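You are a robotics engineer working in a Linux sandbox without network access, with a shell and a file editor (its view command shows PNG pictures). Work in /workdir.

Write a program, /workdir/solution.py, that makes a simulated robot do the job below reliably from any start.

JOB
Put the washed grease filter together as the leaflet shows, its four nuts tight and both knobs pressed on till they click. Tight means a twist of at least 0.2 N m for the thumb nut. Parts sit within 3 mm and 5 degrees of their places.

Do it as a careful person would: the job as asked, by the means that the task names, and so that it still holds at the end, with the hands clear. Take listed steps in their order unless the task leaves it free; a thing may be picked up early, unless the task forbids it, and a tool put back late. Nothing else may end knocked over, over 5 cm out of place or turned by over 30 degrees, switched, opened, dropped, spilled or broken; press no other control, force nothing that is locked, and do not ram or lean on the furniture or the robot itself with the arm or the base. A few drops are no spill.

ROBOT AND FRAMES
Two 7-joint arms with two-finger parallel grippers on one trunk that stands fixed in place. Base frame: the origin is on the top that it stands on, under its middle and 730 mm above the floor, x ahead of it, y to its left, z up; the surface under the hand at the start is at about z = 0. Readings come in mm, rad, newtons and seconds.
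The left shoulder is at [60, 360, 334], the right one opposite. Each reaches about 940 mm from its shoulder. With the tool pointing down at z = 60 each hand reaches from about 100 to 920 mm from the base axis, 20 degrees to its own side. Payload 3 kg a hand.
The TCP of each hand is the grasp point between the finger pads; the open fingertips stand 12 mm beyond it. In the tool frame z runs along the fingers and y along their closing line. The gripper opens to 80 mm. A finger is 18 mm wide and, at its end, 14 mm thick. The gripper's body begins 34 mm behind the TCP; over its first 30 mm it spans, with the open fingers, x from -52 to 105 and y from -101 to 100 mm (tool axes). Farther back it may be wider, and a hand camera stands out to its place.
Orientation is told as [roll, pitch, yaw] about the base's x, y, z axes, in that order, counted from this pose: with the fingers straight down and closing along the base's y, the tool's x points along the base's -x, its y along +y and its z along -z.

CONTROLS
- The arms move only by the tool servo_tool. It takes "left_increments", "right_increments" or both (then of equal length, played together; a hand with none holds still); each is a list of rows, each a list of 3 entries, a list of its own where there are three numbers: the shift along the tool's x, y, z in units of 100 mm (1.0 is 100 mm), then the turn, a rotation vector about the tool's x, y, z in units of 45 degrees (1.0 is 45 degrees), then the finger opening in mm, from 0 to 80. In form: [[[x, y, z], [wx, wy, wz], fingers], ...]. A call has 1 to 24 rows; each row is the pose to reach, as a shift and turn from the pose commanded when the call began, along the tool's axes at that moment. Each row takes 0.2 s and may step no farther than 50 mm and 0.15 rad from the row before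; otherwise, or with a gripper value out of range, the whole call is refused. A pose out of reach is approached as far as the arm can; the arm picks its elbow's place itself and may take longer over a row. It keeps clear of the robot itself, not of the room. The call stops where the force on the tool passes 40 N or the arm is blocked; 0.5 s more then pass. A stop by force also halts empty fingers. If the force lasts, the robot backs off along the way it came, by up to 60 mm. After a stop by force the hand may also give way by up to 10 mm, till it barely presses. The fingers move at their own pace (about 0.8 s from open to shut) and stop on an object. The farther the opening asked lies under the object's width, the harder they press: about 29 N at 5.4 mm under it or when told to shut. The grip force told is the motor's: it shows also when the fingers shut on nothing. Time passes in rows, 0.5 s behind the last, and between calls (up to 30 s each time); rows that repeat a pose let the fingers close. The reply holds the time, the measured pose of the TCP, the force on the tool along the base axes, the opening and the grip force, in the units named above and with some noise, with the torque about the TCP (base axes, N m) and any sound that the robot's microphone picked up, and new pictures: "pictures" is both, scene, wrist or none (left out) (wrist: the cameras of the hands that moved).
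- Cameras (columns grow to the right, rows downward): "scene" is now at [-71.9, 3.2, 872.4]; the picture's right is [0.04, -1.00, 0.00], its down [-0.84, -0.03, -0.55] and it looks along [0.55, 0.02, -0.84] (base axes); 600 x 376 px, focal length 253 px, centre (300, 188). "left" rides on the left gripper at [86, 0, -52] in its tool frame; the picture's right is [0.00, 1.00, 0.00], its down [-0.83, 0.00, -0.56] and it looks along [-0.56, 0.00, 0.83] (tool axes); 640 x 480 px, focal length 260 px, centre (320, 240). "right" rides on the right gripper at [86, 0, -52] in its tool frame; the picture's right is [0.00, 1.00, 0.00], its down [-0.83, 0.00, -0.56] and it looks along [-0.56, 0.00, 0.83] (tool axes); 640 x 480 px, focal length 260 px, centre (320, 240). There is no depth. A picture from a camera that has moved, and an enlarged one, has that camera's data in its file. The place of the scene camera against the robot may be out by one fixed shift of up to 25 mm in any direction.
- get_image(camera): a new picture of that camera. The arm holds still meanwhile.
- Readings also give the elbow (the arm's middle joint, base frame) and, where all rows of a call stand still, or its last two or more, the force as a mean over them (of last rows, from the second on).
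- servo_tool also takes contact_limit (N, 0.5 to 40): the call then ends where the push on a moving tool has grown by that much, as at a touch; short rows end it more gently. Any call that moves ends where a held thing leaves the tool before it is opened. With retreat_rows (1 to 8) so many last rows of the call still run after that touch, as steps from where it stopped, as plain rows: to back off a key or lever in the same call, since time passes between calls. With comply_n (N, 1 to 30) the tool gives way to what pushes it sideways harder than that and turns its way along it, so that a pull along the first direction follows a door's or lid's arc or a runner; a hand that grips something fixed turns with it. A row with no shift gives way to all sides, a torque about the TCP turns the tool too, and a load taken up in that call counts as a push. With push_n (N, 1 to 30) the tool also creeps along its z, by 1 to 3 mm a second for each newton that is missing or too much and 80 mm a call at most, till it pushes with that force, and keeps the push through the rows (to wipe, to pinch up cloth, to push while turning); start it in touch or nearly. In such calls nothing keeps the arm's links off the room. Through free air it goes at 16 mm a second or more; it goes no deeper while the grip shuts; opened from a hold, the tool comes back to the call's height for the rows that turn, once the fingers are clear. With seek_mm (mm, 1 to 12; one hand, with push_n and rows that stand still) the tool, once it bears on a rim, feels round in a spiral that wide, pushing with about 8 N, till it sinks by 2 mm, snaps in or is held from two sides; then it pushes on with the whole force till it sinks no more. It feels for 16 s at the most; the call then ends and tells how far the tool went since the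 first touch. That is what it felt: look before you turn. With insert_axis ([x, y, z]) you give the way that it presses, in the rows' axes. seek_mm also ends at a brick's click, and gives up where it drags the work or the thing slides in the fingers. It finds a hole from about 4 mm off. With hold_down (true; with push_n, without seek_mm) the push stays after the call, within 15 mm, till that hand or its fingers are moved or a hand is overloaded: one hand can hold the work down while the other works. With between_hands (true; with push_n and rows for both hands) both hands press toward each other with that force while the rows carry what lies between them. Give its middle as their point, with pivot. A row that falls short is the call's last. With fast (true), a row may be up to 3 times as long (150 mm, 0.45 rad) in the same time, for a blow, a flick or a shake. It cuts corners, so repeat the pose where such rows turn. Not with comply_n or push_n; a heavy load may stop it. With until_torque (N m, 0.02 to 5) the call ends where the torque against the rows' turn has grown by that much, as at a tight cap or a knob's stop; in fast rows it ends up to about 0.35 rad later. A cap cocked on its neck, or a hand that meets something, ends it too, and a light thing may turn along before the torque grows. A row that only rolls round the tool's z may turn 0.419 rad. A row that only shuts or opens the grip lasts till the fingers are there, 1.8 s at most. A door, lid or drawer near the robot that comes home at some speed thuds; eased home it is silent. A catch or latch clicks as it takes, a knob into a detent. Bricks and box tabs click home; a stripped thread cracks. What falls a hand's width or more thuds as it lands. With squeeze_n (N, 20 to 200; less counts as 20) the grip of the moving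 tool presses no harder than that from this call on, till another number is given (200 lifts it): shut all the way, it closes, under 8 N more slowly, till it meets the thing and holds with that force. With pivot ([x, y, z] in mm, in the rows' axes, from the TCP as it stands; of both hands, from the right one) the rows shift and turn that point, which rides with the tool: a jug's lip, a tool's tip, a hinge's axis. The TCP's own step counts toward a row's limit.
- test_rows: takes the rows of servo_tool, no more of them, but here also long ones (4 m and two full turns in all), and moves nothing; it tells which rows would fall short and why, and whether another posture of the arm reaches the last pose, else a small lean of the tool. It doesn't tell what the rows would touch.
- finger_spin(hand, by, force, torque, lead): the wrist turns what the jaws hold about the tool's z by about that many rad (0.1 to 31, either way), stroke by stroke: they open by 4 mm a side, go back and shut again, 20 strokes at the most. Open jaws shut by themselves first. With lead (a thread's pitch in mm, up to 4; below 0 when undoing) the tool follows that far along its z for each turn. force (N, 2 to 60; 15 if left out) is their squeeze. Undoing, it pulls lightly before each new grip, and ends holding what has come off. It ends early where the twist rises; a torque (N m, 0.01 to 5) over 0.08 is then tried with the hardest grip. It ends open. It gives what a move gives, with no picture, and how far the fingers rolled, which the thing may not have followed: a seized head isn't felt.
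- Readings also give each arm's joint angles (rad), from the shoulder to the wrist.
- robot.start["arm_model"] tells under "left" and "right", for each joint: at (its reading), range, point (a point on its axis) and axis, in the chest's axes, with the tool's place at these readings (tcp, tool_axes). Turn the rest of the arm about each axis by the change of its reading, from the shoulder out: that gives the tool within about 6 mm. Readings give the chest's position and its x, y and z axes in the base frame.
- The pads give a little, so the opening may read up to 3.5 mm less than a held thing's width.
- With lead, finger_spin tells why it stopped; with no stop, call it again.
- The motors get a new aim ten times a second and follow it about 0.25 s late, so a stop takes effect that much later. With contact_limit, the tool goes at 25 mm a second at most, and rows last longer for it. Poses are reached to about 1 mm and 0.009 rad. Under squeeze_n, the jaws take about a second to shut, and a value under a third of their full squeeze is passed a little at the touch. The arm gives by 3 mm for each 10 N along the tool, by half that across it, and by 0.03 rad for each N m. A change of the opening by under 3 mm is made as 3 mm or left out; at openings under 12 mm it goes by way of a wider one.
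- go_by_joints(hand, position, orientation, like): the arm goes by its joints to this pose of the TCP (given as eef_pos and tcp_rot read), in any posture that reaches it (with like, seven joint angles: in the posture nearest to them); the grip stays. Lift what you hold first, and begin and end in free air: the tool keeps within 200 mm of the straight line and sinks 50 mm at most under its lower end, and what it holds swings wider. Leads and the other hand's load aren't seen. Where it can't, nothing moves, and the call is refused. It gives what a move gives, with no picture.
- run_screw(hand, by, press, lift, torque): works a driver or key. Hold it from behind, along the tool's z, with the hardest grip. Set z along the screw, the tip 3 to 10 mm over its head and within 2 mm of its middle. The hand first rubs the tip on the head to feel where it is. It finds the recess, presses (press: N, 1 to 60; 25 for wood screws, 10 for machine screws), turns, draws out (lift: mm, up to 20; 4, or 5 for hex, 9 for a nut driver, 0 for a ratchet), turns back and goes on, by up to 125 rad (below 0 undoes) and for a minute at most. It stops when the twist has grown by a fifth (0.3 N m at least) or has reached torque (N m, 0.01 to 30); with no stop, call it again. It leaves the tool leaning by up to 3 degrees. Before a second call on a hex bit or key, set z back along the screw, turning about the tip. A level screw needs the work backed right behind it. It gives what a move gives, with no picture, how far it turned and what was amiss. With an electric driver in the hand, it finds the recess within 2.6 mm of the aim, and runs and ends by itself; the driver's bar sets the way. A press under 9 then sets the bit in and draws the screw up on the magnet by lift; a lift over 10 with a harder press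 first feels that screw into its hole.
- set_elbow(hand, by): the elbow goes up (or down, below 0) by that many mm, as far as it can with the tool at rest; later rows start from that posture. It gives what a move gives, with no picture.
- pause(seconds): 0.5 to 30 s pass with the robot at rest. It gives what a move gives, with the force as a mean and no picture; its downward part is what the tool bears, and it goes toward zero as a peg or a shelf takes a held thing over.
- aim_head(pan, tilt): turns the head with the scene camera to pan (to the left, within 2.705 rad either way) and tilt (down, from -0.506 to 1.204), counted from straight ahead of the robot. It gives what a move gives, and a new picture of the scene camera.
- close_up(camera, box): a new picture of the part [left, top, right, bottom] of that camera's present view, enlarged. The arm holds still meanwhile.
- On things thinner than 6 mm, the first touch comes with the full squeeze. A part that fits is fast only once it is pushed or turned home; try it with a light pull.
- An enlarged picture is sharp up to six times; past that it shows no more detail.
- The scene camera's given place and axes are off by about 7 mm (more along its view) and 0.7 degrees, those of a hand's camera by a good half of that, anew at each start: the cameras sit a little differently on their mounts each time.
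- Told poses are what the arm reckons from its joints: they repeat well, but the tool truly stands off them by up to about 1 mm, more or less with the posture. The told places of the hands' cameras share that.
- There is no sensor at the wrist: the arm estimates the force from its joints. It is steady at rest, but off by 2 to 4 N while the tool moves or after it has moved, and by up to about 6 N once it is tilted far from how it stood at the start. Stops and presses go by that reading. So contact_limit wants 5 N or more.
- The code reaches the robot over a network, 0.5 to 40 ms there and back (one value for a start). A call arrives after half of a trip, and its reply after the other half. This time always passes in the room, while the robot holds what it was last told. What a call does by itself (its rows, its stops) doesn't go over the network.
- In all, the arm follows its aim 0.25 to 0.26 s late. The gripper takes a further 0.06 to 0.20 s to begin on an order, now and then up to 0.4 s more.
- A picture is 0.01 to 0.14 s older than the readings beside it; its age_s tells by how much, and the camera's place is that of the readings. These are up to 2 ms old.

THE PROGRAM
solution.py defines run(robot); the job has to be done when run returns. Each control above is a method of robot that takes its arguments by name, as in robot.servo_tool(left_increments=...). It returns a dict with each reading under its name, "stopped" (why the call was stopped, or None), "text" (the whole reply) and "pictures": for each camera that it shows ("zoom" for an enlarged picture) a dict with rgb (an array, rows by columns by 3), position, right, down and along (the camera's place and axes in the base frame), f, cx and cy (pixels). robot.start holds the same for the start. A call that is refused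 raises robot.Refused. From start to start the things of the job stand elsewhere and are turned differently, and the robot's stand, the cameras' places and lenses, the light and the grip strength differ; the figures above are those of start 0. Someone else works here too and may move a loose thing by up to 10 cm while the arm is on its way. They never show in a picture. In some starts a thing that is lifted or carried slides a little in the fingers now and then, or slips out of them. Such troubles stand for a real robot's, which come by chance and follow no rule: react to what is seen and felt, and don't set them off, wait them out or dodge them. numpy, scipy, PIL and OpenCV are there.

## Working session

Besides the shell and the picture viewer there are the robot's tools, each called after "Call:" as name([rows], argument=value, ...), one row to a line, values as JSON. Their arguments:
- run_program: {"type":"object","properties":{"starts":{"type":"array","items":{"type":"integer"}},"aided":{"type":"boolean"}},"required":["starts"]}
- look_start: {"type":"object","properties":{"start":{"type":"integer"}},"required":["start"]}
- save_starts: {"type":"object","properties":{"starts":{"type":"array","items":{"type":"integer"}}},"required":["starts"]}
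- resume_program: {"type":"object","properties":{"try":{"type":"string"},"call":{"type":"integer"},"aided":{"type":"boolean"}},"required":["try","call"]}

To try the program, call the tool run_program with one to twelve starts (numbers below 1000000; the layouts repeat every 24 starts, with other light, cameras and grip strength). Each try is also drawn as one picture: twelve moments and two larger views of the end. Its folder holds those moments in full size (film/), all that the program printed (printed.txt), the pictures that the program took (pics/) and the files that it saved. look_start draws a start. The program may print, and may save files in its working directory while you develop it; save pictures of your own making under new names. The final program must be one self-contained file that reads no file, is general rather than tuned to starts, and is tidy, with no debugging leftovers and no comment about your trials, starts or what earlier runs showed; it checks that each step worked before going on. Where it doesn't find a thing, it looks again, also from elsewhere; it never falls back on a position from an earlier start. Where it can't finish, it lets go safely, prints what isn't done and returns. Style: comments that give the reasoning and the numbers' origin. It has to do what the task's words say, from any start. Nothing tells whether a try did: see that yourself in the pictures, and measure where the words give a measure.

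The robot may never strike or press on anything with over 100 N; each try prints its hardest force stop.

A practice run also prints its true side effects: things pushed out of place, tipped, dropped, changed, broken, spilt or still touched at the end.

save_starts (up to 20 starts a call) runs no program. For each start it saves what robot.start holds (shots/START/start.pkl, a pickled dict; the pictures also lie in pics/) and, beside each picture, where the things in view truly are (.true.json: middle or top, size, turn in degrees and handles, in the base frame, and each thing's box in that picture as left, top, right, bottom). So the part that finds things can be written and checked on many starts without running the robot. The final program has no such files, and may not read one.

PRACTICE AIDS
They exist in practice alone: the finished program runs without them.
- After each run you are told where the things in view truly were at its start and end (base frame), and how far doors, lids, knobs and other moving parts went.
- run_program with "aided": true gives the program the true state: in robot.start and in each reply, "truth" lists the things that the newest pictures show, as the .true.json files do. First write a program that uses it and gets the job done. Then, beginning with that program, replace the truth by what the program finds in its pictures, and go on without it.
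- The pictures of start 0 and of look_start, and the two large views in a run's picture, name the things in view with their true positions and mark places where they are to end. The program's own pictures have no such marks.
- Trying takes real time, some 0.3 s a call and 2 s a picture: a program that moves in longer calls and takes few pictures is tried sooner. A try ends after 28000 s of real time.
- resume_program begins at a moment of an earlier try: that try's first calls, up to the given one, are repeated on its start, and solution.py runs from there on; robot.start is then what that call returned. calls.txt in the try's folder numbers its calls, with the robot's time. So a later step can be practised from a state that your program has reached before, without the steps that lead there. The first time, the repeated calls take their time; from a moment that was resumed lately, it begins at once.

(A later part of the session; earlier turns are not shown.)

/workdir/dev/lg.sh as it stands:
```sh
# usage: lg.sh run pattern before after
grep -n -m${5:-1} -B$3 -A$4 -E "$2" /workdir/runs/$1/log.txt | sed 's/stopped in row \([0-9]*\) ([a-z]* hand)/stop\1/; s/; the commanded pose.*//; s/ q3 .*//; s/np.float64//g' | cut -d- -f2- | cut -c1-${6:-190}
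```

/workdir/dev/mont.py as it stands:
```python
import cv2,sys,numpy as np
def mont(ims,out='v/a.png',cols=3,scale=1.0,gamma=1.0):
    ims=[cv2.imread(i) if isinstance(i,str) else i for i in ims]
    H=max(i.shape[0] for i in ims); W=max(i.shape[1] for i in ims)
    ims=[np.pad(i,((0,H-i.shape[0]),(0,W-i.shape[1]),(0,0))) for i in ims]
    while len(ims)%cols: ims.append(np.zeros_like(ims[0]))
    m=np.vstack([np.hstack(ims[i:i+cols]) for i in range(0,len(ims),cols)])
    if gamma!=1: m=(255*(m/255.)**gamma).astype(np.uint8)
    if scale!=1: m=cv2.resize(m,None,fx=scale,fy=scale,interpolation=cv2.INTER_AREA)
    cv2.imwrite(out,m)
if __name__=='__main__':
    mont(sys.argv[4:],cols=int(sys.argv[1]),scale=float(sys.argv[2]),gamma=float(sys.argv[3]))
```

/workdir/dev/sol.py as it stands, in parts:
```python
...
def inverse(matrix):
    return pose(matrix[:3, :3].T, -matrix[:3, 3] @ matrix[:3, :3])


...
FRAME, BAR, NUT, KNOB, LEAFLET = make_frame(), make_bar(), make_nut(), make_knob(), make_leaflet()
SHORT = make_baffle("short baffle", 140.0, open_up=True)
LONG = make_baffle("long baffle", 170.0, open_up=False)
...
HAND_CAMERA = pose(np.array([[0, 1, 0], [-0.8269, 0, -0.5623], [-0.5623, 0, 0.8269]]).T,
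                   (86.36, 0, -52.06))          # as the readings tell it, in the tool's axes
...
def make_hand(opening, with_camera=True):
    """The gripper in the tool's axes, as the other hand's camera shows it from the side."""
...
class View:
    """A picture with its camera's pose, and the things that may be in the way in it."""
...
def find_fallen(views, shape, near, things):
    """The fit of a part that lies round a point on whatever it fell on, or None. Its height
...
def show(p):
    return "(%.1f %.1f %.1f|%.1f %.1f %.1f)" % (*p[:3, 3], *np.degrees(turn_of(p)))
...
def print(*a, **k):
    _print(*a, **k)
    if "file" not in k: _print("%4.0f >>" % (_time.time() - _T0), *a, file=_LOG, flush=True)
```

```bash
cd /workdir; cat dev/r4.py; cat dev/t7.py
```

```text
def run(robot):
    job = Job(robot)
    for seat in job.bench.seats[:11]: seat.filled = True
    job.survey()
    seat = job.bench.seats[11]
    part = min((p for p in job.bench.loose if p.shape is NUT), key=lambda p: length(p.middle - (659, 286, 20)))
    job.bench.loose = [p for p in job.bench.loose if p is part or p.shape is not NUT]
    arm, direct = job.pick(part, seat)
    way = best_seating(job.bench, arm, seat, arm.grasp)[1]
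    if job.put_over(arm, seat, way) > 10:
        r = job.push(arm, 5, seek_mm=2)
    log("nut", show(job.astray(arm, way)), arm.read("wrist_force"))
    axis = arm.tool[:3, 3].copy(); low = axis[2] - job.astray(arm, way)[2, 3]
    job.let_go(arm)
    def tq(): return arm.read("torque")[2]
    for k in range(10):
        arm.opening = 33.; arm.roll(axis, 2.6, 0); t0 = tq()
        arm.grip(0, squeeze_n=20)
        r = arm.roll(axis, -2.6, min(axis[2] - low, 0.83), until_torque=0.3)
        log(k, r["stopped"], arm.lean_and_twist(arm.tool)[1], t0, tq(), arm.read("wrist_force"), arm.gap, arm.read("grasp_force"), axis - arm.tool[:3, 3])
        force = np.array(arm.read("wrist_force")) * (1, 1, 0)
        axis = np.r_[axis[:2], max(arm.tool[2, 3], low)] + 0.12 * force * (length(force) > 5)
        if r["stopped"] and k > 6 or k == 8: break
        arm.grip(33)
    arm.call("pause", seconds=0.5); log("held", tq())
    for squeeze in (20, 26, 200):
        arm.grip(33); arm.roll(axis, 1.0, 0); arm.call("pause", seconds=0.5); log("open", tq())
        arm.grip(0, squeeze_n=squeeze); arm.call("pause", seconds=0.5); log("shut", tq(), arm.gap, arm.read("grasp_force"))
        out = []
        for k in range(6):
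            r = arm.follow([arm.aim @ turn(0.035 * Z)] * 3); out.append(round(tq(), 2))
            if r.get("heard"): break
        log(squeeze, out, arm.gap)
        r = arm.follow([arm.aim @ turn(0.05 * k * Z) for k in range(1, 12)], until_torque=0.1); log("on", r["stopped"], tq(), arm.gap)
    arm.grip(33); arm.roll(axis, 1.0, 0); arm.grip(0, squeeze_n=26); t0 = tq()
    r = arm.follow([arm.aim @ turn(0.05 * k * Z) for k in range(1, 20)], until_torque=0.3); log("until", r["stopped"], t0, tq(), arm.gap)
    arm.call("pause", seconds=0.5); log("held", tq())
    arm.grip(33); log("open", tq())
    job.confirm(arm, seat, way)
    for seat in job.bench.seats[15:]:
        job.fill(seat)
from util import *
class R: 
    start=None
    class Refused(Exception): pass
    def test_rows(s,**k): return dict(text='every row is in reach')
import sys
NM={'short baffle':SHORT,'long baffle':LONG,'clamp bar':BAR}
for s in map(int,sys.argv[1:]):
    r=R(); r.start=pickle.load(open(f'/workdir/shots/{s}/start.pkl','rb'))
    j=Job(r); b=j.bench; b.frame,b.mat,b.leaflet=pickle.load(open(f'mounts/scene{s}.pkl','rb')); b.frame[2,3]=8
    f=f'mounts/parts{s}.pkl'
    for h in ('right','left'): j.note_parts(sview(s,h))
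    for seat in b.seats:
        t=time.time()
        try:
            p=j.choose(seat); a,g,d=plan_pick(b,j.arms,p,seat)
            print(seat.shape.name,show(p.place),a.side,d,show(g.tool@DOWN),g.opening,round(best_seating(b,a,seat,g)[0],1),round(time.time()-t,1)); b.loose.remove(p); seat.filled=True
        except Miss as e: print(seat.shape.name,e)
```

```bash
cd /workdir && grep -l "until" runs/0*/printed.txt; for f in $(grep -l "until" runs/0*/printed.txt); do cut -c1-220 $f | sed 's/stopped in row \([0-9]*\) ([a-z]* hand)/stop\1/' | head -60; done; grep -h "shut" runs/025_start*/log.txt | awk '{print $(NF-5)}' | sort -n | uniq -c | awk '{printf "%s ", $2}'
```

```text
runs/018_start1/printed.txt
runs/023_start1/printed.txt
runs/024_start1/printed.txt
 130 start (377.2 239.5 20.9|2.2 0.5 -105.2) 0.0 [-0.5, -0.1, 2.3] [-0.07, 0.15, 0.19] -0.99 
 132 1 (377.2 239.6 21.9|2.4 0.5 -105.2) 0.0 [-0.1, -0.2, -0.2] [-0.13, 0.06, 0.18] -0.99 {'stopped': 'the jaws are shut, and hold nothing', 'time_s': 470.2, 'stops so far': '1, the hardest at 40 N', 'fingers rolled': 0.
 134 3 (377.2 239.6 21.9|2.4 0.5 -105.2) 0.0 [-0.1, -0.2, -0.2] [-0.12, 0.07, 0.19] -0.99 {'stopped': 'the jaws are shut, and hold nothing', 'time_s': 472.2, 'stops so far': '1, the hardest at 40 N', 'fingers rolled': 0.
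 137 6 (377.2 239.6 21.9|2.4 0.5 -105.2) 0.0 [-0.1, -0.3, -0.2] [-0.11, 0.07, 0.18] -0.99 {'stopped': 'the jaws are shut, and hold nothing', 'time_s': 474.2, 'stops so far': '1, the hardest at 40 N', 'fingers rolled': 0.
 144 shut (370.9 241.2 21.0|0.5 -0.8 -18.2) 0.0 [0.3, 0.2, 0.0] [-0.09, 0.09, 0.2] -0.01 
Traceback (most recent call last):
  File "solution.py", line 1550, in run
    r = arm.follow([at(t, z - 1.0 * (2.6 - t) / 6.28) for t in np.linspace(2.6, -2.6, 14)[1:]], until_torque=0.3); st("turned", r)
  File "solution.py", line 899, in follow
    reply = self.call("servo_tool", **self.rows(poses), **options)
  File "solution.py", line 833, in call
    reply = getattr(self.robot, control)(**arguments)
Refused: row 1 steps farther than a row can; nothing moved
  13 untwisted [0.2, 0.0, -0.1, 2.0, 0.0, 1.1, 0.0] (0.3 0.1 -0.0|-0.2 -0.0 -0.0)
  48 parts k0.4(425 -420) k0.2(462 -351) t0.2(690 217)
  63 parts t0.8(394 465) t0.7(328 418) t0.7(658 285) t0.6(647 431) k0.4(425 -420) k0.3(687 -332)
  91 inspect thumb nut 0.69 (658.8 285.4 8.5|1.0 0.9 1.9) was (659.0 285.7 8.1|1.0 -0.7 -0.2)
   k 1   92 pick left True (0.0 0.0 14.5|0.0 0.0 15.0) 39.0
  94 inspect thumb nut 0.8 (659.3 285.4 9.4|2.0 -2.6 2.1) was (658.9 285.2 8.5|-0.0 -0.0 1.9)
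   k 2   99 shut 24.9 44.5 (-0.2 0.2 -0.2|-0.2 -0.1 -0.0)
 107 load 0.77 (0.7 -0.0 -0.2|-0.3 -1.2 -0.0) in hand (0.4 0.1 14.3|-0 gap 24.9
   k 3  107 frame 0.72 133 (1.1 -0.5 1.9|-0.1 -0.3 0.0) q3 0.32 elbow 648
   k 4  110 load 0.76 (0.4 -0.1 -0.0|-0.2 0.3 -0.0) in hand (1.0 -0.0 14.3|- gap 24.9
   k 5  117 lowered [-1.3, -0.1, 1.8] (-0.2 -0.2 7.2|0.0 -0.1 0.1)
 117 nut (-0.2 -0.2 7.2|0.0 -0.1 0.1) [-1.3, -0.1, 1.8]
 126 0 stop3: the torque grew by the  2.46 0.12 0.02 [-0.6, -1.1, 0.0] 25.5 17.6 [-0.3 -0.3  0.3]
 136 1 stop12: the torque grew by the  -0.81 0.1 0.29 [0.6, -0.8, 0.1] 25.2 16.8 [0.4 0.8 0.8]
 150 2 None -2.6 0.24 0.21 [-4.7, 0.5, 1.9] 25.5 16.4 [0.5 0.1 0.8]
 174 3 stop15: the torque grew by the  -2.4 0.08 0.1 [-0.8, -0.7, -0.4] 25.2 17.4 [0.1 0.3 1.1]
 190 4 stop5: the torque grew by the  1.48 0.02 0.18 [-0.8, 0.0, 1.0] 25.2 17.5 [-0.4  0.4  0.4]
 210 5 stop11: the torque grew by the  -0.51 0.05 0.25 [0.4, -0.2, 0.9] 24.9 17.6 [0.1 0.6 0.8]
 214 held 0.25
 221 open 0.08
 228 shut 0.1 25.2 16.5
 257 20 [0.16, 0.19, 0.07, 0.13, 0.1, 0.08, 0.08, 0.17] 25.2
 270 on None 0.05 25.2
 275 open -0.05
 282 shut -0.08 25.5 26.4
 311 26 [0.02, 0.06, 0.1, 0.13, 0.09, 0.09, 0.13, 0.13] 25.5
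 322 on None 0.11 25.5
 328 open 0.07
 335 shut 0.03 24.6 45.2
 366 200 [-0.08, 0.02, -0.02, -0.07, -0.04, -0.06, -0.03, -0.07] 24.6
 371 on stop3: the torque grew by the  0.09 24.6
 395 until None 0.16 0.04 25.2
time_s: 542.5
left_eef_pos: [362.1, 158.1, 66.8]
left_tcp_rot: [0.0, -0.002, -1.319]
left_wrist_force: [-0.7, 0.0, -0.1]
left_torque: [-0.04, -0.01, 0.04]
left_finger_gap: 25.2
left_grasp_force: 26.8
left_joint angles: [0.216, 0.143, 0.312, 2.82, -0.234, 0.188, -0.564]
left_elbow: [175.0, 309.0, 636.0]
right_eef_pos: [500.0, -330.0, 409.5]
right_tcp_rot: [-0.002, 0.3, 0.0]
right_wrist_force: [-0.1, -0.7, 0.3]
right_torque: [0.29, -0.05, -0.18]
right_finger_gap: 80.1
right_grasp_force: 0.0
right_joint angles: [0.188, -0.176, -0.119, 2.025, 0.0, 1.592, 0.075]
right_elbow: [87.1, -365.2, 660.2]
left joints allow a turn about the tool's z of: [3.665, -3.665]
chest position: [-0.1, 0.0, 333.9]
chest axes: [[1.0, 0.0, 0.0], [0.0, 1.0, 0.0], [0.0, 0.0, 1.0]]
head pan, tilt: [-0.042, 1.014]
 398 held 0.02
 400 open 0.03
 407 confirm thumb nut 0.66 (-0.5 -0.1 5.7|-0.6 -0.3 0.0) frame 0.61
   k 6    k 7 Traceback (most recent call last):
  File "<frozen runpy>", line 203, in _run_module_as_main
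  File "<frozen runpy>", line 88, in _run_code
  13 untwisted [0.2, 0.0, -0.1, 2.0, 0.0, 1.1, 0.0] (0.3 0.1 -0.0|-0.2 -0.0 -0.0)
  52 parts k0.3(459 -350) k0.3(424 -422) t0.2(690 218)
  69 parts t0.8(394 465) t0.7(328 418) t0.7(658 285) t0.6(647 431) k0.3(459 -350) k0.3(687 -332)
 101 inspect thumb nut 0.69 (658.8 285.4 8.5|1.0 0.9 1.9) was (659.0 285.7 8.1|1.0 -0.7 -0.2)
   k 1  102 pick left True (0.0 0.0 14.5|0.0 0.0 15.0) 39.0
 104 inspect thumb nut 0.8 (659.3 285.4 9.4|1.8 -2.7 1.8) was (658.9 285.2 8.5|-0.0 -0.0 1.9)
   k 2  112 shut 24.9 44.9 (0.1 -0.4 0.3|-0.2 -0.2 -0.0)
 125 load 0.78 (0.7 0.1 -0.4|-0.2 -0.7 -0.0) in hand (0.5 0.2 14.1|-0 gap 24.9
   k 3  125 frame 0.67 147 (1.2 -0.5 1.8|-0.1 -0.3 0.0) q3 0.32 elbow 648
   k 4  129 load 0.77 (0.3 -0.2 -0.4|-0.1 0.5 -0.0) in hand (0.9 0.0 13.7|-0 gap 24.9
   k 5  139 lowered [-1.1, -0.1, -2.4] (0.1 0.1 7.2|0.2 0.2 -0.1)
 139 nut (0.1 0.1 7.2|0.2 0.2 -0.1) [-1.1, -0.1, -2.4]
 165 0 None -2.6 0.19 -0.01 [-3.1, 0.1, 1.1] 25.5 17.7 [ 0.7 -0.1  0. ]
 197 1 None -2.6 -0.08 0.04 [-3.6, 0.2, -0.1] 25.5 17.6 [0.8 0.  0.5]
 224 2 None -2.61 0.05 0.09 [-3.0, -0.9, 1.3] 25.5 16.1 [ 0.8 -0.4  0.5]
 251 3 None -2.6 0.11 -0.02 [-4.7, 0.1, 1.9] 25.5 17.1 [ 0.8  0.  -0.3]
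 280 4 None -2.6 0.12 0.13 [-3.3, -0.7, 0.4] 25.5 16.6 [ 0.8 -0.3  0. ]
 311 5 None -2.6 0.09 0.02 [-0.3, -5.2, 0.6] 24.9 17.7 [-0.2  0.8  0.4]
 347 6 None -2.6 0.03 0.17 [-2.0, 0.7, -0.6] 24.9 16.2 [ 0.36 -0.32  0.3 ]
 387 7 None -2.59 0.11 0.12 [-1.2, 0.9, 0.8] 24.9 17.5 [-0.04  0.18 -0.1 ]
 407 8 stop3: the torque grew by the  2.05 0.1 0.09 [-1.9, -0.1, 0.2] 25.2 17.5 [ 0.26 -0.42 -0.5 ]
 411 held 0.07
 418 open 0.12
 427 shut 0.27 24.9 17.6
 456 20 [0.2, 0.12, 0.12, 0.23, 0.08, 0.15] 25.5
 460 on stop2: the torque grew by the  0.09 25.5
 465 open 0.19
 475 shut 0.31 24.9 26.2
 503 26 [0.4, 0.32, 0.42, 0.25, 0.34, 0.28] 25.2
 506 on stop2: the torque grew by the  -0.21 25.2
 512 open 0.09
 520 shut 0.13 24.4 44.9
 545 200 [0.28, 0.21, 0.26, 0.3, 0.58, 0.31] 24.6
 548 on stop2: the torque grew by the  -0.08 24.9
 559 until stop4: the torque grew by the  0.0 0.03 24.6
 563 held 0.08
 565 open 0.02
 571 confirm thumb nut 0.65 (1.6 -0.7 1.6|0.6 0.6 0.0) frame 0.58
   k 6    k 7  596 parts k0.7(426 -420) k0.4(686 -28)
 613 inspect knob 0.83 (426.9 -419.9 8.3|0.0 -0.1 -0.1) was (426.1 -420.2 8.0|0.2 0.1 0.0)
   k 8  614 pick right True (0.0 0.0 20.5|0.0 0.0 0.0) 41.0
 617 inspect knob 0.11 (426.4 -419.9 8.2|-0.1 1.3 -0.3) was (426.9 -419.9 8.3|0.0 -0.0 -0.1)
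   k 9 Traceback (most recent call last):
  File "<frozen runpy>", line 203, in _run_module_as_main
  File "<frozen runpy>", line 88, in _run_code
  File "solution.py", line 1808, in run
    job.fill(seat)
    ~~~~~~~~^^^^^^
  File "solution.py", line 1472, in fill
    arm, direct = self.pick(part, seat)
                  ~~~~~~~~~^^^^^^^^^^^^
  File "solution.py", line 1532, in pick
    self.inspect(arm, part, roughly=False)
    ~~~~~~~~~~~~^^^^^^^^^^^^^^^^^^^^^^^^^^
  File "solution.py", line 1403, in inspect
    raise Miss(f"a {shape.name} isn't where it was thought to be")
<run_path>.Miss: a knob isn't where it was thought to be
25.4 25.6 25.7 25.8 25.9 26.0 26.1 26.2 26.3 26.4 26.6 28.4 28.6 28.7 28.8 28.9 29.0 29.1 29.2 29.3 29.4 29.5 29.6 30.1 30.2 30.6 30.7 30.8 30.9 31.0 31.1 31.3 43.3 43.4 43.5 43.6 43.7 43.9 44.0 44.1 44.2 44.4 44.5 44.6 44.7 44.8 44.9 45.0 45.1 45.2 45.3 45.5 
```

```bash
cd /workdir && for f in runs/02[0-5]*/log.txt runs/02[0-4]*/printed.txt runs/01*/printed.txt; do grep -H -B2 -A3 -E "left the tool|has left the fingers" $f | cut -c6-200 | sed 's/the commanded pose.*//; s/.log.txt//; s/.printed.txt//' ; done 2>/dev/null | head -120
```

```text
025_start0- 166 inspect short baffle 0.78 (382.3 -232.6 7.4|-0.1 -0.6 90.5) was (382.3 -232.6 7.2|-0.2 -0.6 90.4)
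025_start0-k22  172 shut 1.9 28.6 (0.1 0.3 0.1|0.0 -0.1 -0.1)
025_start0: 174 >> Trying again: stopped in row 2 (right hand): the held thing left the tool; 
025_start0- 221 fallen [(0.67, 273, '(393.6 -232.8 7.7|0.8 0.5 88.9)'), (0.67, 273, '(393.6 -232.8 7.7|0.8 0.5 88.9)'), (0.67, 273, '(393.6 -232.8 7.7|0.8 0.5 88.9)')]
025_start0-k23 k24 k25  252 inspect short baffle 0.82 (393.4 -231.8 6.9|0.3 -0.5 88.9) was (393.6 -232.8 7.7|0.8 0.5 88.9)
025_start0-k26  254 pick right True (0.0 -17.0 17.0|0.0 0.0 0.0) 16.0

025_start0- 461 inspect long baffle 0.91 (470.9 296.6 7.8|-0.3 0.4 90.7) was (471.1 296.5 8.0|-0.2 0.1 90.8)
025_start0-k57  470 shut 35.9 28.6 (0.5 -0.1 -0.4|-0.1 0.2 -0.1)
025_start0: 473 >> Trying again: stopped in row 2 (left hand): the held thing left the tool; 
025_start0- 531 fallen [(0.75, 249, '(462.0 296.0 8.0|-0.6 -0.6 89.3)'), (0.75, 249, '(462.0 296.0 8.0|-0.6 -0.6 89.3)'), (0.75, 249, '(462.0 296.0 8.0|-0.6 -0.6 89.3)')]
025_start0-k58 k59 k60  572 inspect long baffle 0.93 (461.9 295.0 8.0|-0.3 0.1 89.4) was (462.0 296.0 8.0|-0.6 -0.6 89.3)
025_start0-k61  572 pick left True (0.0 0.0 15.0|0.0 0.0 180.0) 50.0
025_start1-1467 inspect thumb nut 0.84 (646.8 430.4 10.1|0.5 0.1 1.9) was (647.6 431.0 8.9|-0.0 0.0 1.6)
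025_start1-k123 1476 shut 24.6 45.3 (0.7 0.1 -0.0|0.0 0.2 -0.2)
025_start1:1479 >> Trying again: stopped in row 2 (left hand): the held thing left the tool; 
025_start1-1497 fallen [(0.65, 125, '(645.8 440.4 8.8|1.5 -7.9 0.0)'), (0.64, 124, '(645.7 440.5 8.8|1.9 -7.4 -0.0)'), (0.64, 124, '(645.7 440.5 8.8|1.9 -7.5 -0.0)')]
025_start1-k124 k125 k126 1507 inspect thumb nut 0.76 (644.5 439.5 9.0|0.5 -2.7 2.2) was (645.8 440.4 8.8|1.5 -7.9 0.0)
025_start1-k127 1507 pick left True (0.0 0.0 14.5|0.0 0.0 15.0) 39.0
025_start2-1424 inspect thumb nut 0.78 (457.6 459.3 9.7|1.8 0.1 -1.2) was (457.6 459.7 8.7|0.0 -0.0 -1.5)
025_start2-k120 1432 shut 25.4 29.1 (-0.6 0.0 0.5|-0.0 -0.1 -0.2)
025_start2:1434 >> Trying again: stopped in row 2 (left hand): the held thing left the tool; 
025_start2-1442 untwisted [-0.2, 0.0, -0.3, 2.0, 0.0, 1.1, -0.0] (-0.4 0.1 -0.0|0.2 0.3 -0.1)
025_start2-1458 fallen [(0.58, 102, '(462.5 446.8 10.0|-5.4 -9.3 -0.3)'), (0.58, 101, '(462.4 446.8 9.8|-5.6 -9.0 -0.3)'), (0.58, 99, '(462.5 446.8 10.0|-5.7 -9.3 0.1)')]
025_start2-k121 k122 k123 1469 inspect thumb nut 0.77 (459.8 446.9 10.0|-4.9 -2.9 -20.9) was (462.5 446.8 10.0|-5.4 -9.3 -0.3)

025_start2-1472 inspect thumb nut 0.83 (458.6 449.2 10.8|-0.6 1.0 -20.8) was (459.4 447.9 10.0|-0.0 -0.0 -20.9)
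025_start2-k125 1480 shut 25.4 29.6 (-0.5 0.4 0.3|0.0 -0.2 0.2)
025_start2:1482 >> Trying again: stopped in row 2 (left hand): the held thing left the tool; 
025_start2-1499 fallen [(0.6, 166, '(440.5 418.4 22.2|178.0 -0.0 1.4)'), (0.59, 161, '(440.5 418.4 22.5|178.6 -0.1 3.4)'), (0.59, 161, '(440.5 418.4 22.4|178.3 -0.1 3.5)')]
025_start2-k126 k127 k128 1512 inspect thumb nut 0.86 (441.3 417.8 22.9|177.9 0.1 1.6) was (440.5 418.4 22.2|178.0 -0.0 1.4)
025_start2-k129 1513 pick left False (0.9 2.1 -1.7|-118.4 -79.2 -55.2) 39.0
025_start5- 311 inspect short baffle 0.71 (356.6 -383.6 7.4|-1.0 -0.2 45.2) was (357.5 -383.2 6.6|-0.1 -0.0 45.1)
025_start5-k42  319 shut 2.0 26.4 (0.5 -0.0 0.1|-0.1 -0.1 -0.0)
025_start5: 321 >> Trying again: stopped in row 2 (right hand): the held thing left the tool; 
025_start5- 375 fallen [(0.72, 305, '(372.7 -393.8 7.6|0.4 0.2 42.0)'), (0.55, 215, '(372.9 -394.1 8.3|7.8 3.1 41.8)'), (0.55, 210, '(372.1 -393.4 10.1|1.9 -1.8 42.6)')]
025_start5-k43 k44 k45  410 inspect short baffle 0.79 (373.6 -392.7 7.4|-0.4 -0.6 41.9) was (372.7 -393.8 7.6|0.4 0.2 42.0)
025_start5-k46  415 pick right True (0.0 0.0 15.0|0.0 0.0 0.0) 50.0

025_start5- 861 inspect clamp bar 0.76 (640.3 26.7 6.2|-0.1 0.1 90.0) was (640.4 28.1 6.9|0.1 0.1 89.9)
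025_start5-k104  870 shut 23.8 26.0 (0.1 0.0 0.1|0.2 0.2 -0.1)
025_start5: 872 >> Trying again: stopped in row 2 (left hand): the held thing left the tool; 
025_start5- 970 fallen [(0.72, 371, '(640.1 28.2 7.3|3.1 2.4 91.3)'), (0.72, 371, '(640.1 28.2 7.3|3.1 2.5 91.3)'), (0.72, 371, '(640.1 28.2 7.3|3.1 2.5 91.3)')]
025_start5-k105 k106 k107 1014 inspect clamp bar 0.66 (640.2 26.6 7.1|1.3 1.2 91.3) was (640.1 28.2 7.3|3.1 2.4 91.3)
025_start5-k108 1016 pick left True (0.0 0.0 16.5|0.0 0.0 180.0) 38.0

025_start5-2381 inspect thumb nut 0.85 (633.9 162.2 10.1|-0.4 -2.4 0.9) was (634.3 162.8 9.4|0.0 -0.0 2.9)
025_start5-k144 2389 shut 24.8 25.9 (0.2 -0.4 -0.3|0.1 0.0 0.1)
025_start5:2394 >> Trying again: stopped in row 3 (left hand): the held thing left the tool; 
025_start5-2413 fallen [(0.75, 161, '(629.6 145.7 8.7|1.7 -6.1 -0.0)'), (0.75, 160, '(629.1 145.6 8.8|1.2 -4.4 -0.0)'), (0.75, 160, '(629.1 145.6 8.8|1.2 -4.5 -0.1)')]
025_start5-k145 k146 k147 2420 inspect thumb nut 0.75 (628.1 145.2 9.0|1.7 -3.0 4.3) was (629.6 145.7 8.7|1.7 -6.1 -0.0)
025_start5-k148 2421 pick left True (0.0 0.0 14.5|0.0 0.0 15.0) 39.0
025_start8-2246 inspect thumb nut 0.82 (457.9 158.5 9.8|-1.6 -2.7 -1.6) was (457.0 158.9 9.0|-0.0 -0.0 -0.8)
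025_start8-k162 2256 shut 24.8 31.0 (0.1 -0.3 0.0|-0.2 0.1 0.2)
025_start8:2258 >> Trying again: stopped in row 2 (left hand): the held thing left the tool; 
025_start8-2264 >> While starting over: a pose was out of reach.
025_start8-2267 >> Trying again: a pose was out of reach.
025_start8-2280 >> While starting over: a pose was out of reach.
020_start2- 237 inspect short baffle 0.81 (499.7 -247.4 7.7|0.2 -0.1 89.7) was (499.4 -247.4 7.4|0.3 0.1 89.8)
020_start2-   k 12  243 shut 2.0 29.3 (0.1 0.3 -0.5|-0.0 0.1 0.1)
020_start2:Trying again: stopped in row 8 (right hand): the held thing left the tool; 
020_start2- 280 parts [('clr', 0.69, 578, 9, 12), ('she', 0.66, 367, -248, 15), ('she', 0.58, 631, -249, 15), ('she', 0.54, 472, -189, 16), ('knb', 0.52, 411, -349, 24), ('knb', 0.49,
020_start2- 294 parts [('loe', 0.87, 459, 284, 16), ('loe', 0.83, 347, 375, 16), ('tht', 0.81, 577, 405, 19), ('tht', 0.81, 653, 269, 19), ('loe', 0.79, 529, 284, 16), ('loe', 0.78, 5
020_start2- 320 inspect short baffle 0.41 (472.9 -188.3 7.6|0.1 0.1 48.6) was (472.0 -188.6 8.1|1.2 0.5 48.5)
020_start5- 319 inspect short baffle 0.62 (357.0 -383.4 6.8|-0.4 -0.1 45.1) was (356.8 -383.6 7.0|0.3 0.2 45.1)
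020_start5-   k 42  324 shut 35.5 25.7 (0.2 -0.1 0.1|-0.1 -0.1 -0.2)
020_start5:Trying again: stopped in row 6 (right hand): the held thing left the tool; 
020_start5- 365 parts [('she', 0.78, 372, -304, 16), ('knb', 0.72, 648, -376, 24), ('knb', 0.69, 487, -401, 25), ('tht', 0.2, 696, 227, 12)]
020_start5- 379 parts [('tht', 0.92, 349, 225, 19), ('loe', 0.89, 395, 303, 16), ('loe', 0.89, 466, 303, 16), ('tht', 0.84, 495, 436, 19), ('loe', 0.82, 606, 303, 16), ('she', 0.78, 3
020_start5- 406 inspect short baffle 0.63 (373.1 -301.2 8.1|-0.6 -0.6 70.7) was (371.8 -303.8 8.4|3.6 2.6 70.8)

020_start5- 546 inspect long baffle 0.91 (535.6 300.1 7.2|-0.1 0.5 90.0) was (536.0 300.9 7.2|-0.1 0.1 90.1)
020_start5-   k 74  552 shut 35.8 25.9 (0.2 0.4 0.1|-0.0 0.1 -0.1)
020_start5:Trying again: stopped in row 2 (left hand): the held thing left the tool; 
020_start5- 560 untwisted [0.2, 0.0, -0.1, 2.0, 0.0, 1.1, -0.0] (0.0 -0.1 0.4|0.0 0.0 0.0)
020_start5- 594 parts [('knb', 0.7, 486, -400, 24), ('knb', 0.69, 649, -375, 24), ('tht', 0.21, 696, 229, 12)]
020_start5- 618 parts [('tht', 0.93, 349, 225, 19), ('tht', 0.82, 495, 435, 19), ('loe', 0.82, 605, 302, 15), ('loe', 0.77, 527, 302, 16), ('tht', 0.71, 665, 381, 19), ('knb', 0.7, 48

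020_start5- 653 inspect long baffle 0.93 (527.7 300.3 7.1|-0.2 0.4 90.1) was (528.0 300.1 7.3|-0.3 0.1 90.1)
020_start5-   k 76  659 shut 35.8 26.1 (0.3 0.1 -0.3|0.1 0.3 -0.2)
020_start5:Trying again: stopped in row 2 (left hand): the held thing left the tool; 
020_start5- 694 parts [('knb', 0.68, 648, -375, 25), ('knb', 0.68, 487, -401, 25), ('tht', 0.23, 696, 227, 12)]
020_start5- 709 parts [('tht', 0.93, 349, 225, 19), ('tht', 0.82, 495, 435, 19), ('loe', 0.81, 606, 302, 16), ('loe', 0.77, 515, 302, 16), ('tht', 0.69, 666, 382, 19), ('knb', 0.68, 6
020_start5- 741 inspect long baffle 0.9 (516.1 300.7 7.3|-0.2 0.1 92.4) was (514.7 302.1 7.8|1.9 2.1 92.2)
020_start8- 951 inspect clamp bar 0.77 (574.2 -86.4 6.5|0.1 0.0 90.4) was (573.6 -86.3 6.9|0.1 -0.2 90.2)
020_start8-   k 124  958 shut 23.7 30.7 (-0.2 -0.3 0.1|0.2 0.3 -0.0)
020_start8:Trying again: stopped in row 2 (left hand): the held thing left the tool; 
020_start8- 998 parts [('knb', 0.73, 265, -385, 7), ('knb', 0.62, 386, -488, 24), ('clr', 0.56, 630, -86, 12), ('clr', 0.56, 572, -87, 13), ('tht', 0.16, 675, 198, 13)]
020_start8-1013 parts [('tht', 0.88, 430, 330, 19), ('tht', 0.83, 642, 262, 19), ('clr', 0.76, 628, -87, 12), ('clr', 0.75, 571, -89, 12), ('knb', 0.73, 265, -385, 7), ('knb', 0.62, 3
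020_start8-1042 inspect clamp bar 0.6 (573.1 -85.1 7.2|0.1 -0.0 90.6) was (570.3 -89.0 7.9|2.3 2.3 90.9)
021_start1-  94 inspect thumb nut 0.74 (328.7 419.4 9.5|2.5 -2.3 2.7) was (329.3 419.2 8.5|0.0 -0.0 2.2)
021_start1-   k 2  101 shut 24.9 44.9 (0.3 -0.1 -0.1|-0.1 0.1 -0.2)
021_start1:MISS stopped in row 2 (left hand): the held thing left the tool; 
```

```bash
cd /workdir && ls runs/025*/search*.pkl | tr '\n' ' '; grep -h "^ *[0-9]* bar (" runs/025*/log.txt | cut -c1-60 | tr '\n' ';'; cat dev/util.py | head -40; grep -n "fallen" runs/025_start0/log.txt | cut -c1-220
```

```text
runs/025_start0/search022.pkl runs/025_start0/search057.pkl runs/025_start0/search149.pkl runs/025_start0/search153.pkl runs/025_start0/search169.pkl runs/025_start1/search123.pkl runs/025_start2/search120.pkl runs/025_start2/search125.pkl runs/025_start4/search066.pkl runs/025_start5/search042.pkl runs/025_start5/search104.pkl runs/025_start5/search139.pkl runs/025_start5/search144.pkl runs/025_start5/search152.pkl runs/025_start8/search022.pkl runs/025_start8/search110.pkl runs/025_start8/search129.pkl runs/025_start8/search148.pkl  897 bar (-3.5 0.7 -2.7|0.0 -0.3 -0.0); 992 bar (-1.8 -0.4 -1.0|-0.3 -0.9 -0.4); 680 bar (-1.6 -0.3 -0.2|-0.1 0.5 -0.1); 725 bar (-1.5 -0.2 4.0|0.3 0.6 -0.1); 729 bar (-2.3 0.7 -0.8|-0.2 -3.5 -0.1); 797 bar (-1.9 -1.0 -0.8|0.0 -0.3 -0.2); 898 bar (-1.2 0.5 0.5|0.1 -0.0 -0.3);1009 bar (-4.1 0.1 0.4|0.4 1.7 0.0); 841 bar (-2.3 0.2 -1.2|-0.0 0.1 0.1);1068 bar (-1.3 -0.0 15.4|-0.1 -0.1 0.2); 926 bar (2.7 0.8 13.2|0.1 3.0 -0.4);1160 bar (3.6 -0.2 0.8|0.1 -1.1 -0.6);1221 bar (2.1 0.1 -0.4|-0.4 -0.6 0.3);import json,glob,cv2,numpy as np,time
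from sol import *
from mont import mont
np.set_printoptions(precision=2,suppress=True,linewidth=160)
def pic(f):
    c=json.load(open(f[:-4]+'.json')); c['rgb']=cv2.imread(f)[:,:,::-1]; return c
def things(s):
    seen={}
    for f in glob.glob(f'/workdir/shots/{s}/pics/*.true.json'):
        for t in json.load(open(f))['things']: seen[(t['name'],tuple(t['centre']))]=t
    return [t for k,t in sorted(seen.items())]
def mosaic(run,k):
    t=[pic(f'/workdir/runs/{run}/pics/{k+i:03d}_zoom.png') for i in range(4)]
    c=dict(t[0]); r=[x['rgb'].astype(np.float32) for x in t]
    def g(a,b): return np.median((a.mean(-1)+1)/(b.mean(-1)+1))
    r[1]*=g(r[0][:,-2:],r[1][:,:2]); r[2]*=g(r[0][-2:],r[2][:2]); r[3]*=g(r[1][-2:],r[3][:2])
    c['rgb']=np.vstack([np.hstack(r[:2]),np.hstack(r[2:])]); return View(c)
def draw(view,items,im=None):
    if im is None: im=np.clip(view.rgb[:,:,::-1],0,255).astype(np.uint8).copy()
    for sh,pl in items:
        P,N,off,w=match_edges(sh,pl,view,0.6)
        uv,_=view.project(P)
        for u,q in zip(uv,w): cv2.circle(im,tuple(np.round(u*16).astype(int).tolist()),14,(0,255,0) if q>.4 else (0,0,255),-1,cv2.LINE_AA,4)
    return im
import pickle,functools,os
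@functools.lru_cache(None)
def mount_of(s,h):
    f=f'/workdir/dev/mounts/{s}{h}.npy'
    if not os.path.exists(f):
        os.makedirs('/workdir/dev/mounts',exist_ok=True)
        d=pickle.load(open(f'/workdir/shots/{s}/start.pkl','rb')); np.save(f,find_mount(View(d['pictures'][h]),80))
    return np.load(f)
def sview(s,h):
    v=mosaic(f'008_start{s}',3 if h=='right' else 7); v.mount=mount_of(s,h); v.screens=[(make_hand(0,False),v.told@inverse(HAND_CAMERA))]; return v
32: 221 fallen [(0.67, 273, '(393.6 -232.8 7.7|0.8 0.5 88.9)'), (0.67, 273, '(393.6 -232.8 7.7|0.8 0.5 88.9)'), (0.67, 273, '(393.6 -232.8 7.7|0.8 0.5 88.9)')]
74: 531 fallen [(0.75, 249, '(462.0 296.0 8.0|-0.6 -0.6 89.3)'), (0.75, 249, '(462.0 296.0 8.0|-0.6 -0.6 89.3)'), (0.75, 249, '(462.0 296.0 8.0|-0.6 -0.6 89.3)')]
246:2768 fallen [(0.43, 68, '(377.8 23.6 56.5|69.0 8.6 5.7)'), (0.43, 68, '(377.7 23.5 56.4|68.9 8.6 6.0)'), (0.51, 20, '(541.4 -91.0 22.1|-0.9 -105.2 -0.5)')]
249:2852 fallen [(0.65, 29, '(420.5 -125.8 20.3|-92.9 -0.3 0.2)'), (0.62, 25, '(418.4 24.6 11.9|-76.5 1.6 -1.3)'), (0.5, 23, '(496.8 24.5 13.2|-68.1 -0.4 0.2)')]
286:3465 fallen [(0.44, 74, '(376.6 4.3 56.6|59.6 33.7 -12.9)'), (0.44, 73, '(376.8 4.3 56.8|65.8 17.8 11.6)'), (0.68, 37, '(354.9 20.1 3.1|-1.3 88.7 1.3)')]
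```

```bash
cd /workdir && grep -B3 -A3 "bar (-1.3 -0.0 15.4\|bar (-1.5 -0.2 4.0\|bar (2.7" runs/025*/log.txt | cut -c10-190; cat > dev/t8.py <<'E'
from util import *
import sol, sys
SH={s.name:s for s in (FRAME,LEAFLET,SHORT,LONG,BAR,NUT,KNOB)}
def load(f):
    d=pickle.load(open(f,'rb'))
    views=[]
    for p,m in d['views']:
        v=View(p,m); v.screens=[(make_hand(80.,False),v.told@inverse(HAND_CAMERA))]; views.append(v)
    return views,SH[d['shape']],d['point'],[(SH[n],p) for n,p in d['things']]
if __name__=='__main__':
    sol._LOG=sys.stdout
    for f in sys.argv[1:]:
        views,shape,point,things=load(f); t=time.time()
        print(f[-26:],shape.name,point); fit=find_fallen(views,shape,point,things)
        print('   ->',fit and show(fit.place),round(time.time()-t))
E
cd dev; python3 t8.py ../runs/025_start0/search1*.pkl ../runs/025_start5/search1[345]*.pkl ../runs/025_start8/search1[24]*.pkl | cut -c1-220
```

```text
start1/log.txt-k101  715 load 0.67 (0.6 -0.3 -0.2|0.1 -0.2 0.1) in hand (-0.0 -0.3 19.3| gap 23.2
start1/log.txt-k102  721 lowered [-0.6, -0.5, -1.5] (-1.6 0.3 14.1|-0.1 0.1 -0.2)
start1/log.txt- 725 push 8 {'comply_n': 3} None None None
start1/log.txt: 725 bar (-1.5 -0.2 4.0|0.3 0.6 -0.1)
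start1/log.txt- 732 confirm clamp bar 0.59 (2.3 -0.3 1.5|-0.5 -0.1 -0.2) frame 0.64
start1/log.txt-k103 k104  739 inspect thumb nut 0.72 (328.8 419.3 8.9|0.4 3.7 -3.0) was (328.0 418.6 8.2|-0.3 1.8 -0.8)
start1/log.txt-k105  740 pick left False (0.5 0.2 14.5|-13.5 -3.0 -154.0) 39.0

start5/log.txt-k111 1051 load 0.74 (0.4 -0.1 0.1|0.0 -0.8 -0.2) in hand (-0.6 -0.2 15.4| gap 23.8
start5/log.txt-k112 1062 lowered [0.7, -1.8, -1.0] (-1.2 0.2 22.1|-0.2 -0.2 0.2)
start5/log.txt-1068 push 8 {'comply_n': 3} None None None
start5/log.txt:1068 bar (-1.3 -0.0 15.4|-0.1 -0.1 0.2)
start5/log.txt-1079 confirm clamp bar 0.64 (-0.7 -0.6 1.3|-0.9 -0.6 0.1) frame 0.64
start5/log.txt-k113 k114 1089 inspect thumb nut 0.69 (350.3 225.4 8.8|0.6 2.0 -1.3) was (347.6 225.5 8.2|-0.1 4.8 -0.1)
start5/log.txt-k115 1092 pick left True (0.0 0.0 14.5|0.0 0.0 150.0) 39.0

start8/log.txt-k107  903 load 0.57 (-0.4 0.6 0.0|-0.2 -0.2 0.1) in hand (-1.5 0.0 16.5|- gap 23.5
start8/log.txt-k108  907 lowered [0.6, -0.3, -0.3] (0.5 0.8 26.1|0.0 -0.2 -0.2)
start8/log.txt- 926 push 10 {'seek_mm': 4} stop5: it sank and bears again None [0.0, 3.0, -12.7]
start8/log.txt: 926 bar (2.7 0.8 13.2|0.1 3.0 -0.4)
start8/log.txt- 936 confirm clamp bar 0.55 (1.7 1.2 14.2|0.1 5.3 -0.6) frame 0.59
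start8/log.txt-k109 k110  936 >> Trying again: the clamp bar doesn't sit in its place.
start8/log.txt- 943 untwisted [0.0, 0.0, 0.8, 2.0, -0.0, 1.1, 0.0] (0.0 0.0 0.1|0.1 -0.1 -0.1)
s/025_start0/search149.pkl knob [380.28  20.64  68.13]
   0 >> s/025_start0/search149.pkl knob [380.28  20.64  68.13]
  26 fallen [(0.43, 68, '(377.8 23.6 56.5|69.0 8.6 5.7)'), (0.43, 68, '(377.7 23.5 56.4|68.9 8.6 6.0)'), (0.51, 20, '(541.4 -91.0 22.1|-0.9 -105.2 -0.5)')]
   -> (541.4 -91.0 22.1|-0.9 -105.2 -0.5) 26
  26 >>    -> (541.4 -91.0 22.1|-0.9 -105.2 -0.5) 26
s/025_start0/search153.pkl knob [525.47 -90.76  17.77]
  26 >> s/025_start0/search153.pkl knob [525.47 -90.76  17.77]
  48 fallen [(0.65, 29, '(420.5 -125.8 20.3|-92.9 -0.3 0.2)'), (0.62, 25, '(418.4 24.6 11.9|-76.5 1.6 -1.3)'), (0.5, 23, '(496.8 24.5 13.2|-68.1 -0.4 0.2)')]
   -> (420.5 -125.8 20.3|-92.9 -0.3 0.2) 21
  48 >>    -> (420.5 -125.8 20.3|-92.9 -0.3 0.2) 21
s/025_start0/search169.pkl knob [379.29  27.46  68.15]
  48 >> s/025_start0/search169.pkl knob [379.29  27.46  68.15]
  73 fallen [(0.44, 74, '(376.6 4.3 56.6|59.6 33.7 -12.9)'), (0.44, 73, '(376.8 4.3 56.8|65.8 17.8 11.6)'), (0.68, 37, '(354.9 20.1 3.1|-1.3 88.7 1.3)')]
   -> (354.9 20.1 3.1|-1.3 88.7 1.3) 25
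  73 >>    -> (354.9 20.1 3.1|-1.3 88.7 1.3) 25
s/025_start5/search139.pkl thumb nut [648.27 169.66  24.78]
  73 >> s/025_start5/search139.pkl thumb nut [648.27 169.66  24.78]
  78 fallen [(0.72, 151, '(635.7 163.4 8.7|1.2 -2.5 -0.1)'), (0.72, 151, '(635.7 163.4 8.7|1.2 -2.4 0.0)'), (0.72, 151, '(635.8 163.2 8.8|0.7 -2.9 0.0)')]
   -> (635.7 163.4 8.7|1.2 -2.5 -0.1) 5
  78 >>    -> (635.7 163.4 8.7|1.2 -2.5 -0.1) 5
s/025_start5/search144.pkl thumb nut [611.29 110.27  92.1 ]
  78 >> s/025_start5/search144.pkl thumb nut [611.29 110.27  92.1 ]
  83 fallen [(0.75, 161, '(629.6 145.7 8.7|1.7 -6.1 -0.0)'), (0.75, 160, '(629.1 145.6 8.8|1.2 -4.4 -0.0)'), (0.75, 160, '(629.1 145.6 8.8|1.2 -4.5 -0.1)')]
   -> (629.6 145.7 8.7|1.7 -6.1 -0.0) 5
  83 >>    -> (629.6 145.7 8.7|1.7 -6.1 -0.0) 5
s/025_start5/search152.pkl thumb nut [ 517.32 -107.51   67.53]
  83 >> s/025_start5/search152.pkl thumb nut [ 517.32 -107.51   67.53]
  90 fallen [(0.71, 137, '(521.0 -111.0 49.5|-3.5 -6.7 2.7)'), (0.62, 110, '(522.0 -112.3 49.0|-7.3 -9.1 1.5)'), (0.54, 76, '(524.2 -113.7 48.3|-12.0 -16.0 2.0)')]
   -> (521.0 -111.0 49.5|-3.5 -6.7 2.7) 7
  90 >>    -> (521.0 -111.0 49.5|-3.5 -6.7 2.7) 7
s/025_start8/search129.pkl thumb nut [432.22 328.72  20.8 ]
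  90 >> s/025_start8/search129.pkl thumb nut [432.22 328.72  20.8 ]
  95 fallen [(0.66, 130, '(431.8 331.7 8.5|2.2 -4.8 -0.0)'), (0.66, 130, '(431.9 331.6 8.4|1.6 -5.2 0.1)'), (0.66, 130, '(431.8 331.6 8.5|1.8 -5.0 0.0)')]
   -> (431.8 331.7 8.5|2.2 -4.8 -0.0) 5
  95 >>    -> (431.8 331.7 8.5|2.2 -4.8 -0.0) 5
s/025_start8/search148.pkl thumb nut [512.96 392.51  13.18]
  95 >> s/025_start8/search148.pkl thumb nut [512.96 392.51  13.18]
 101 fallen [(0.47, 81, '(512.8 381.0 13.1|-89.2 -4.2 4.2)'), (0.47, 79, '(512.8 381.0 13.2|-89.3 -4.2 4.0)'), (0.39, 44, '(511.1 380.0 18.3|-89.4 -4.1 4.1)')]
   -> (512.8 381.0 13.1|-89.2 -4.2 4.2) 6
 101 >>    -> (512.8 381.0 13.1|-89.2 -4.2 4.2) 6
```

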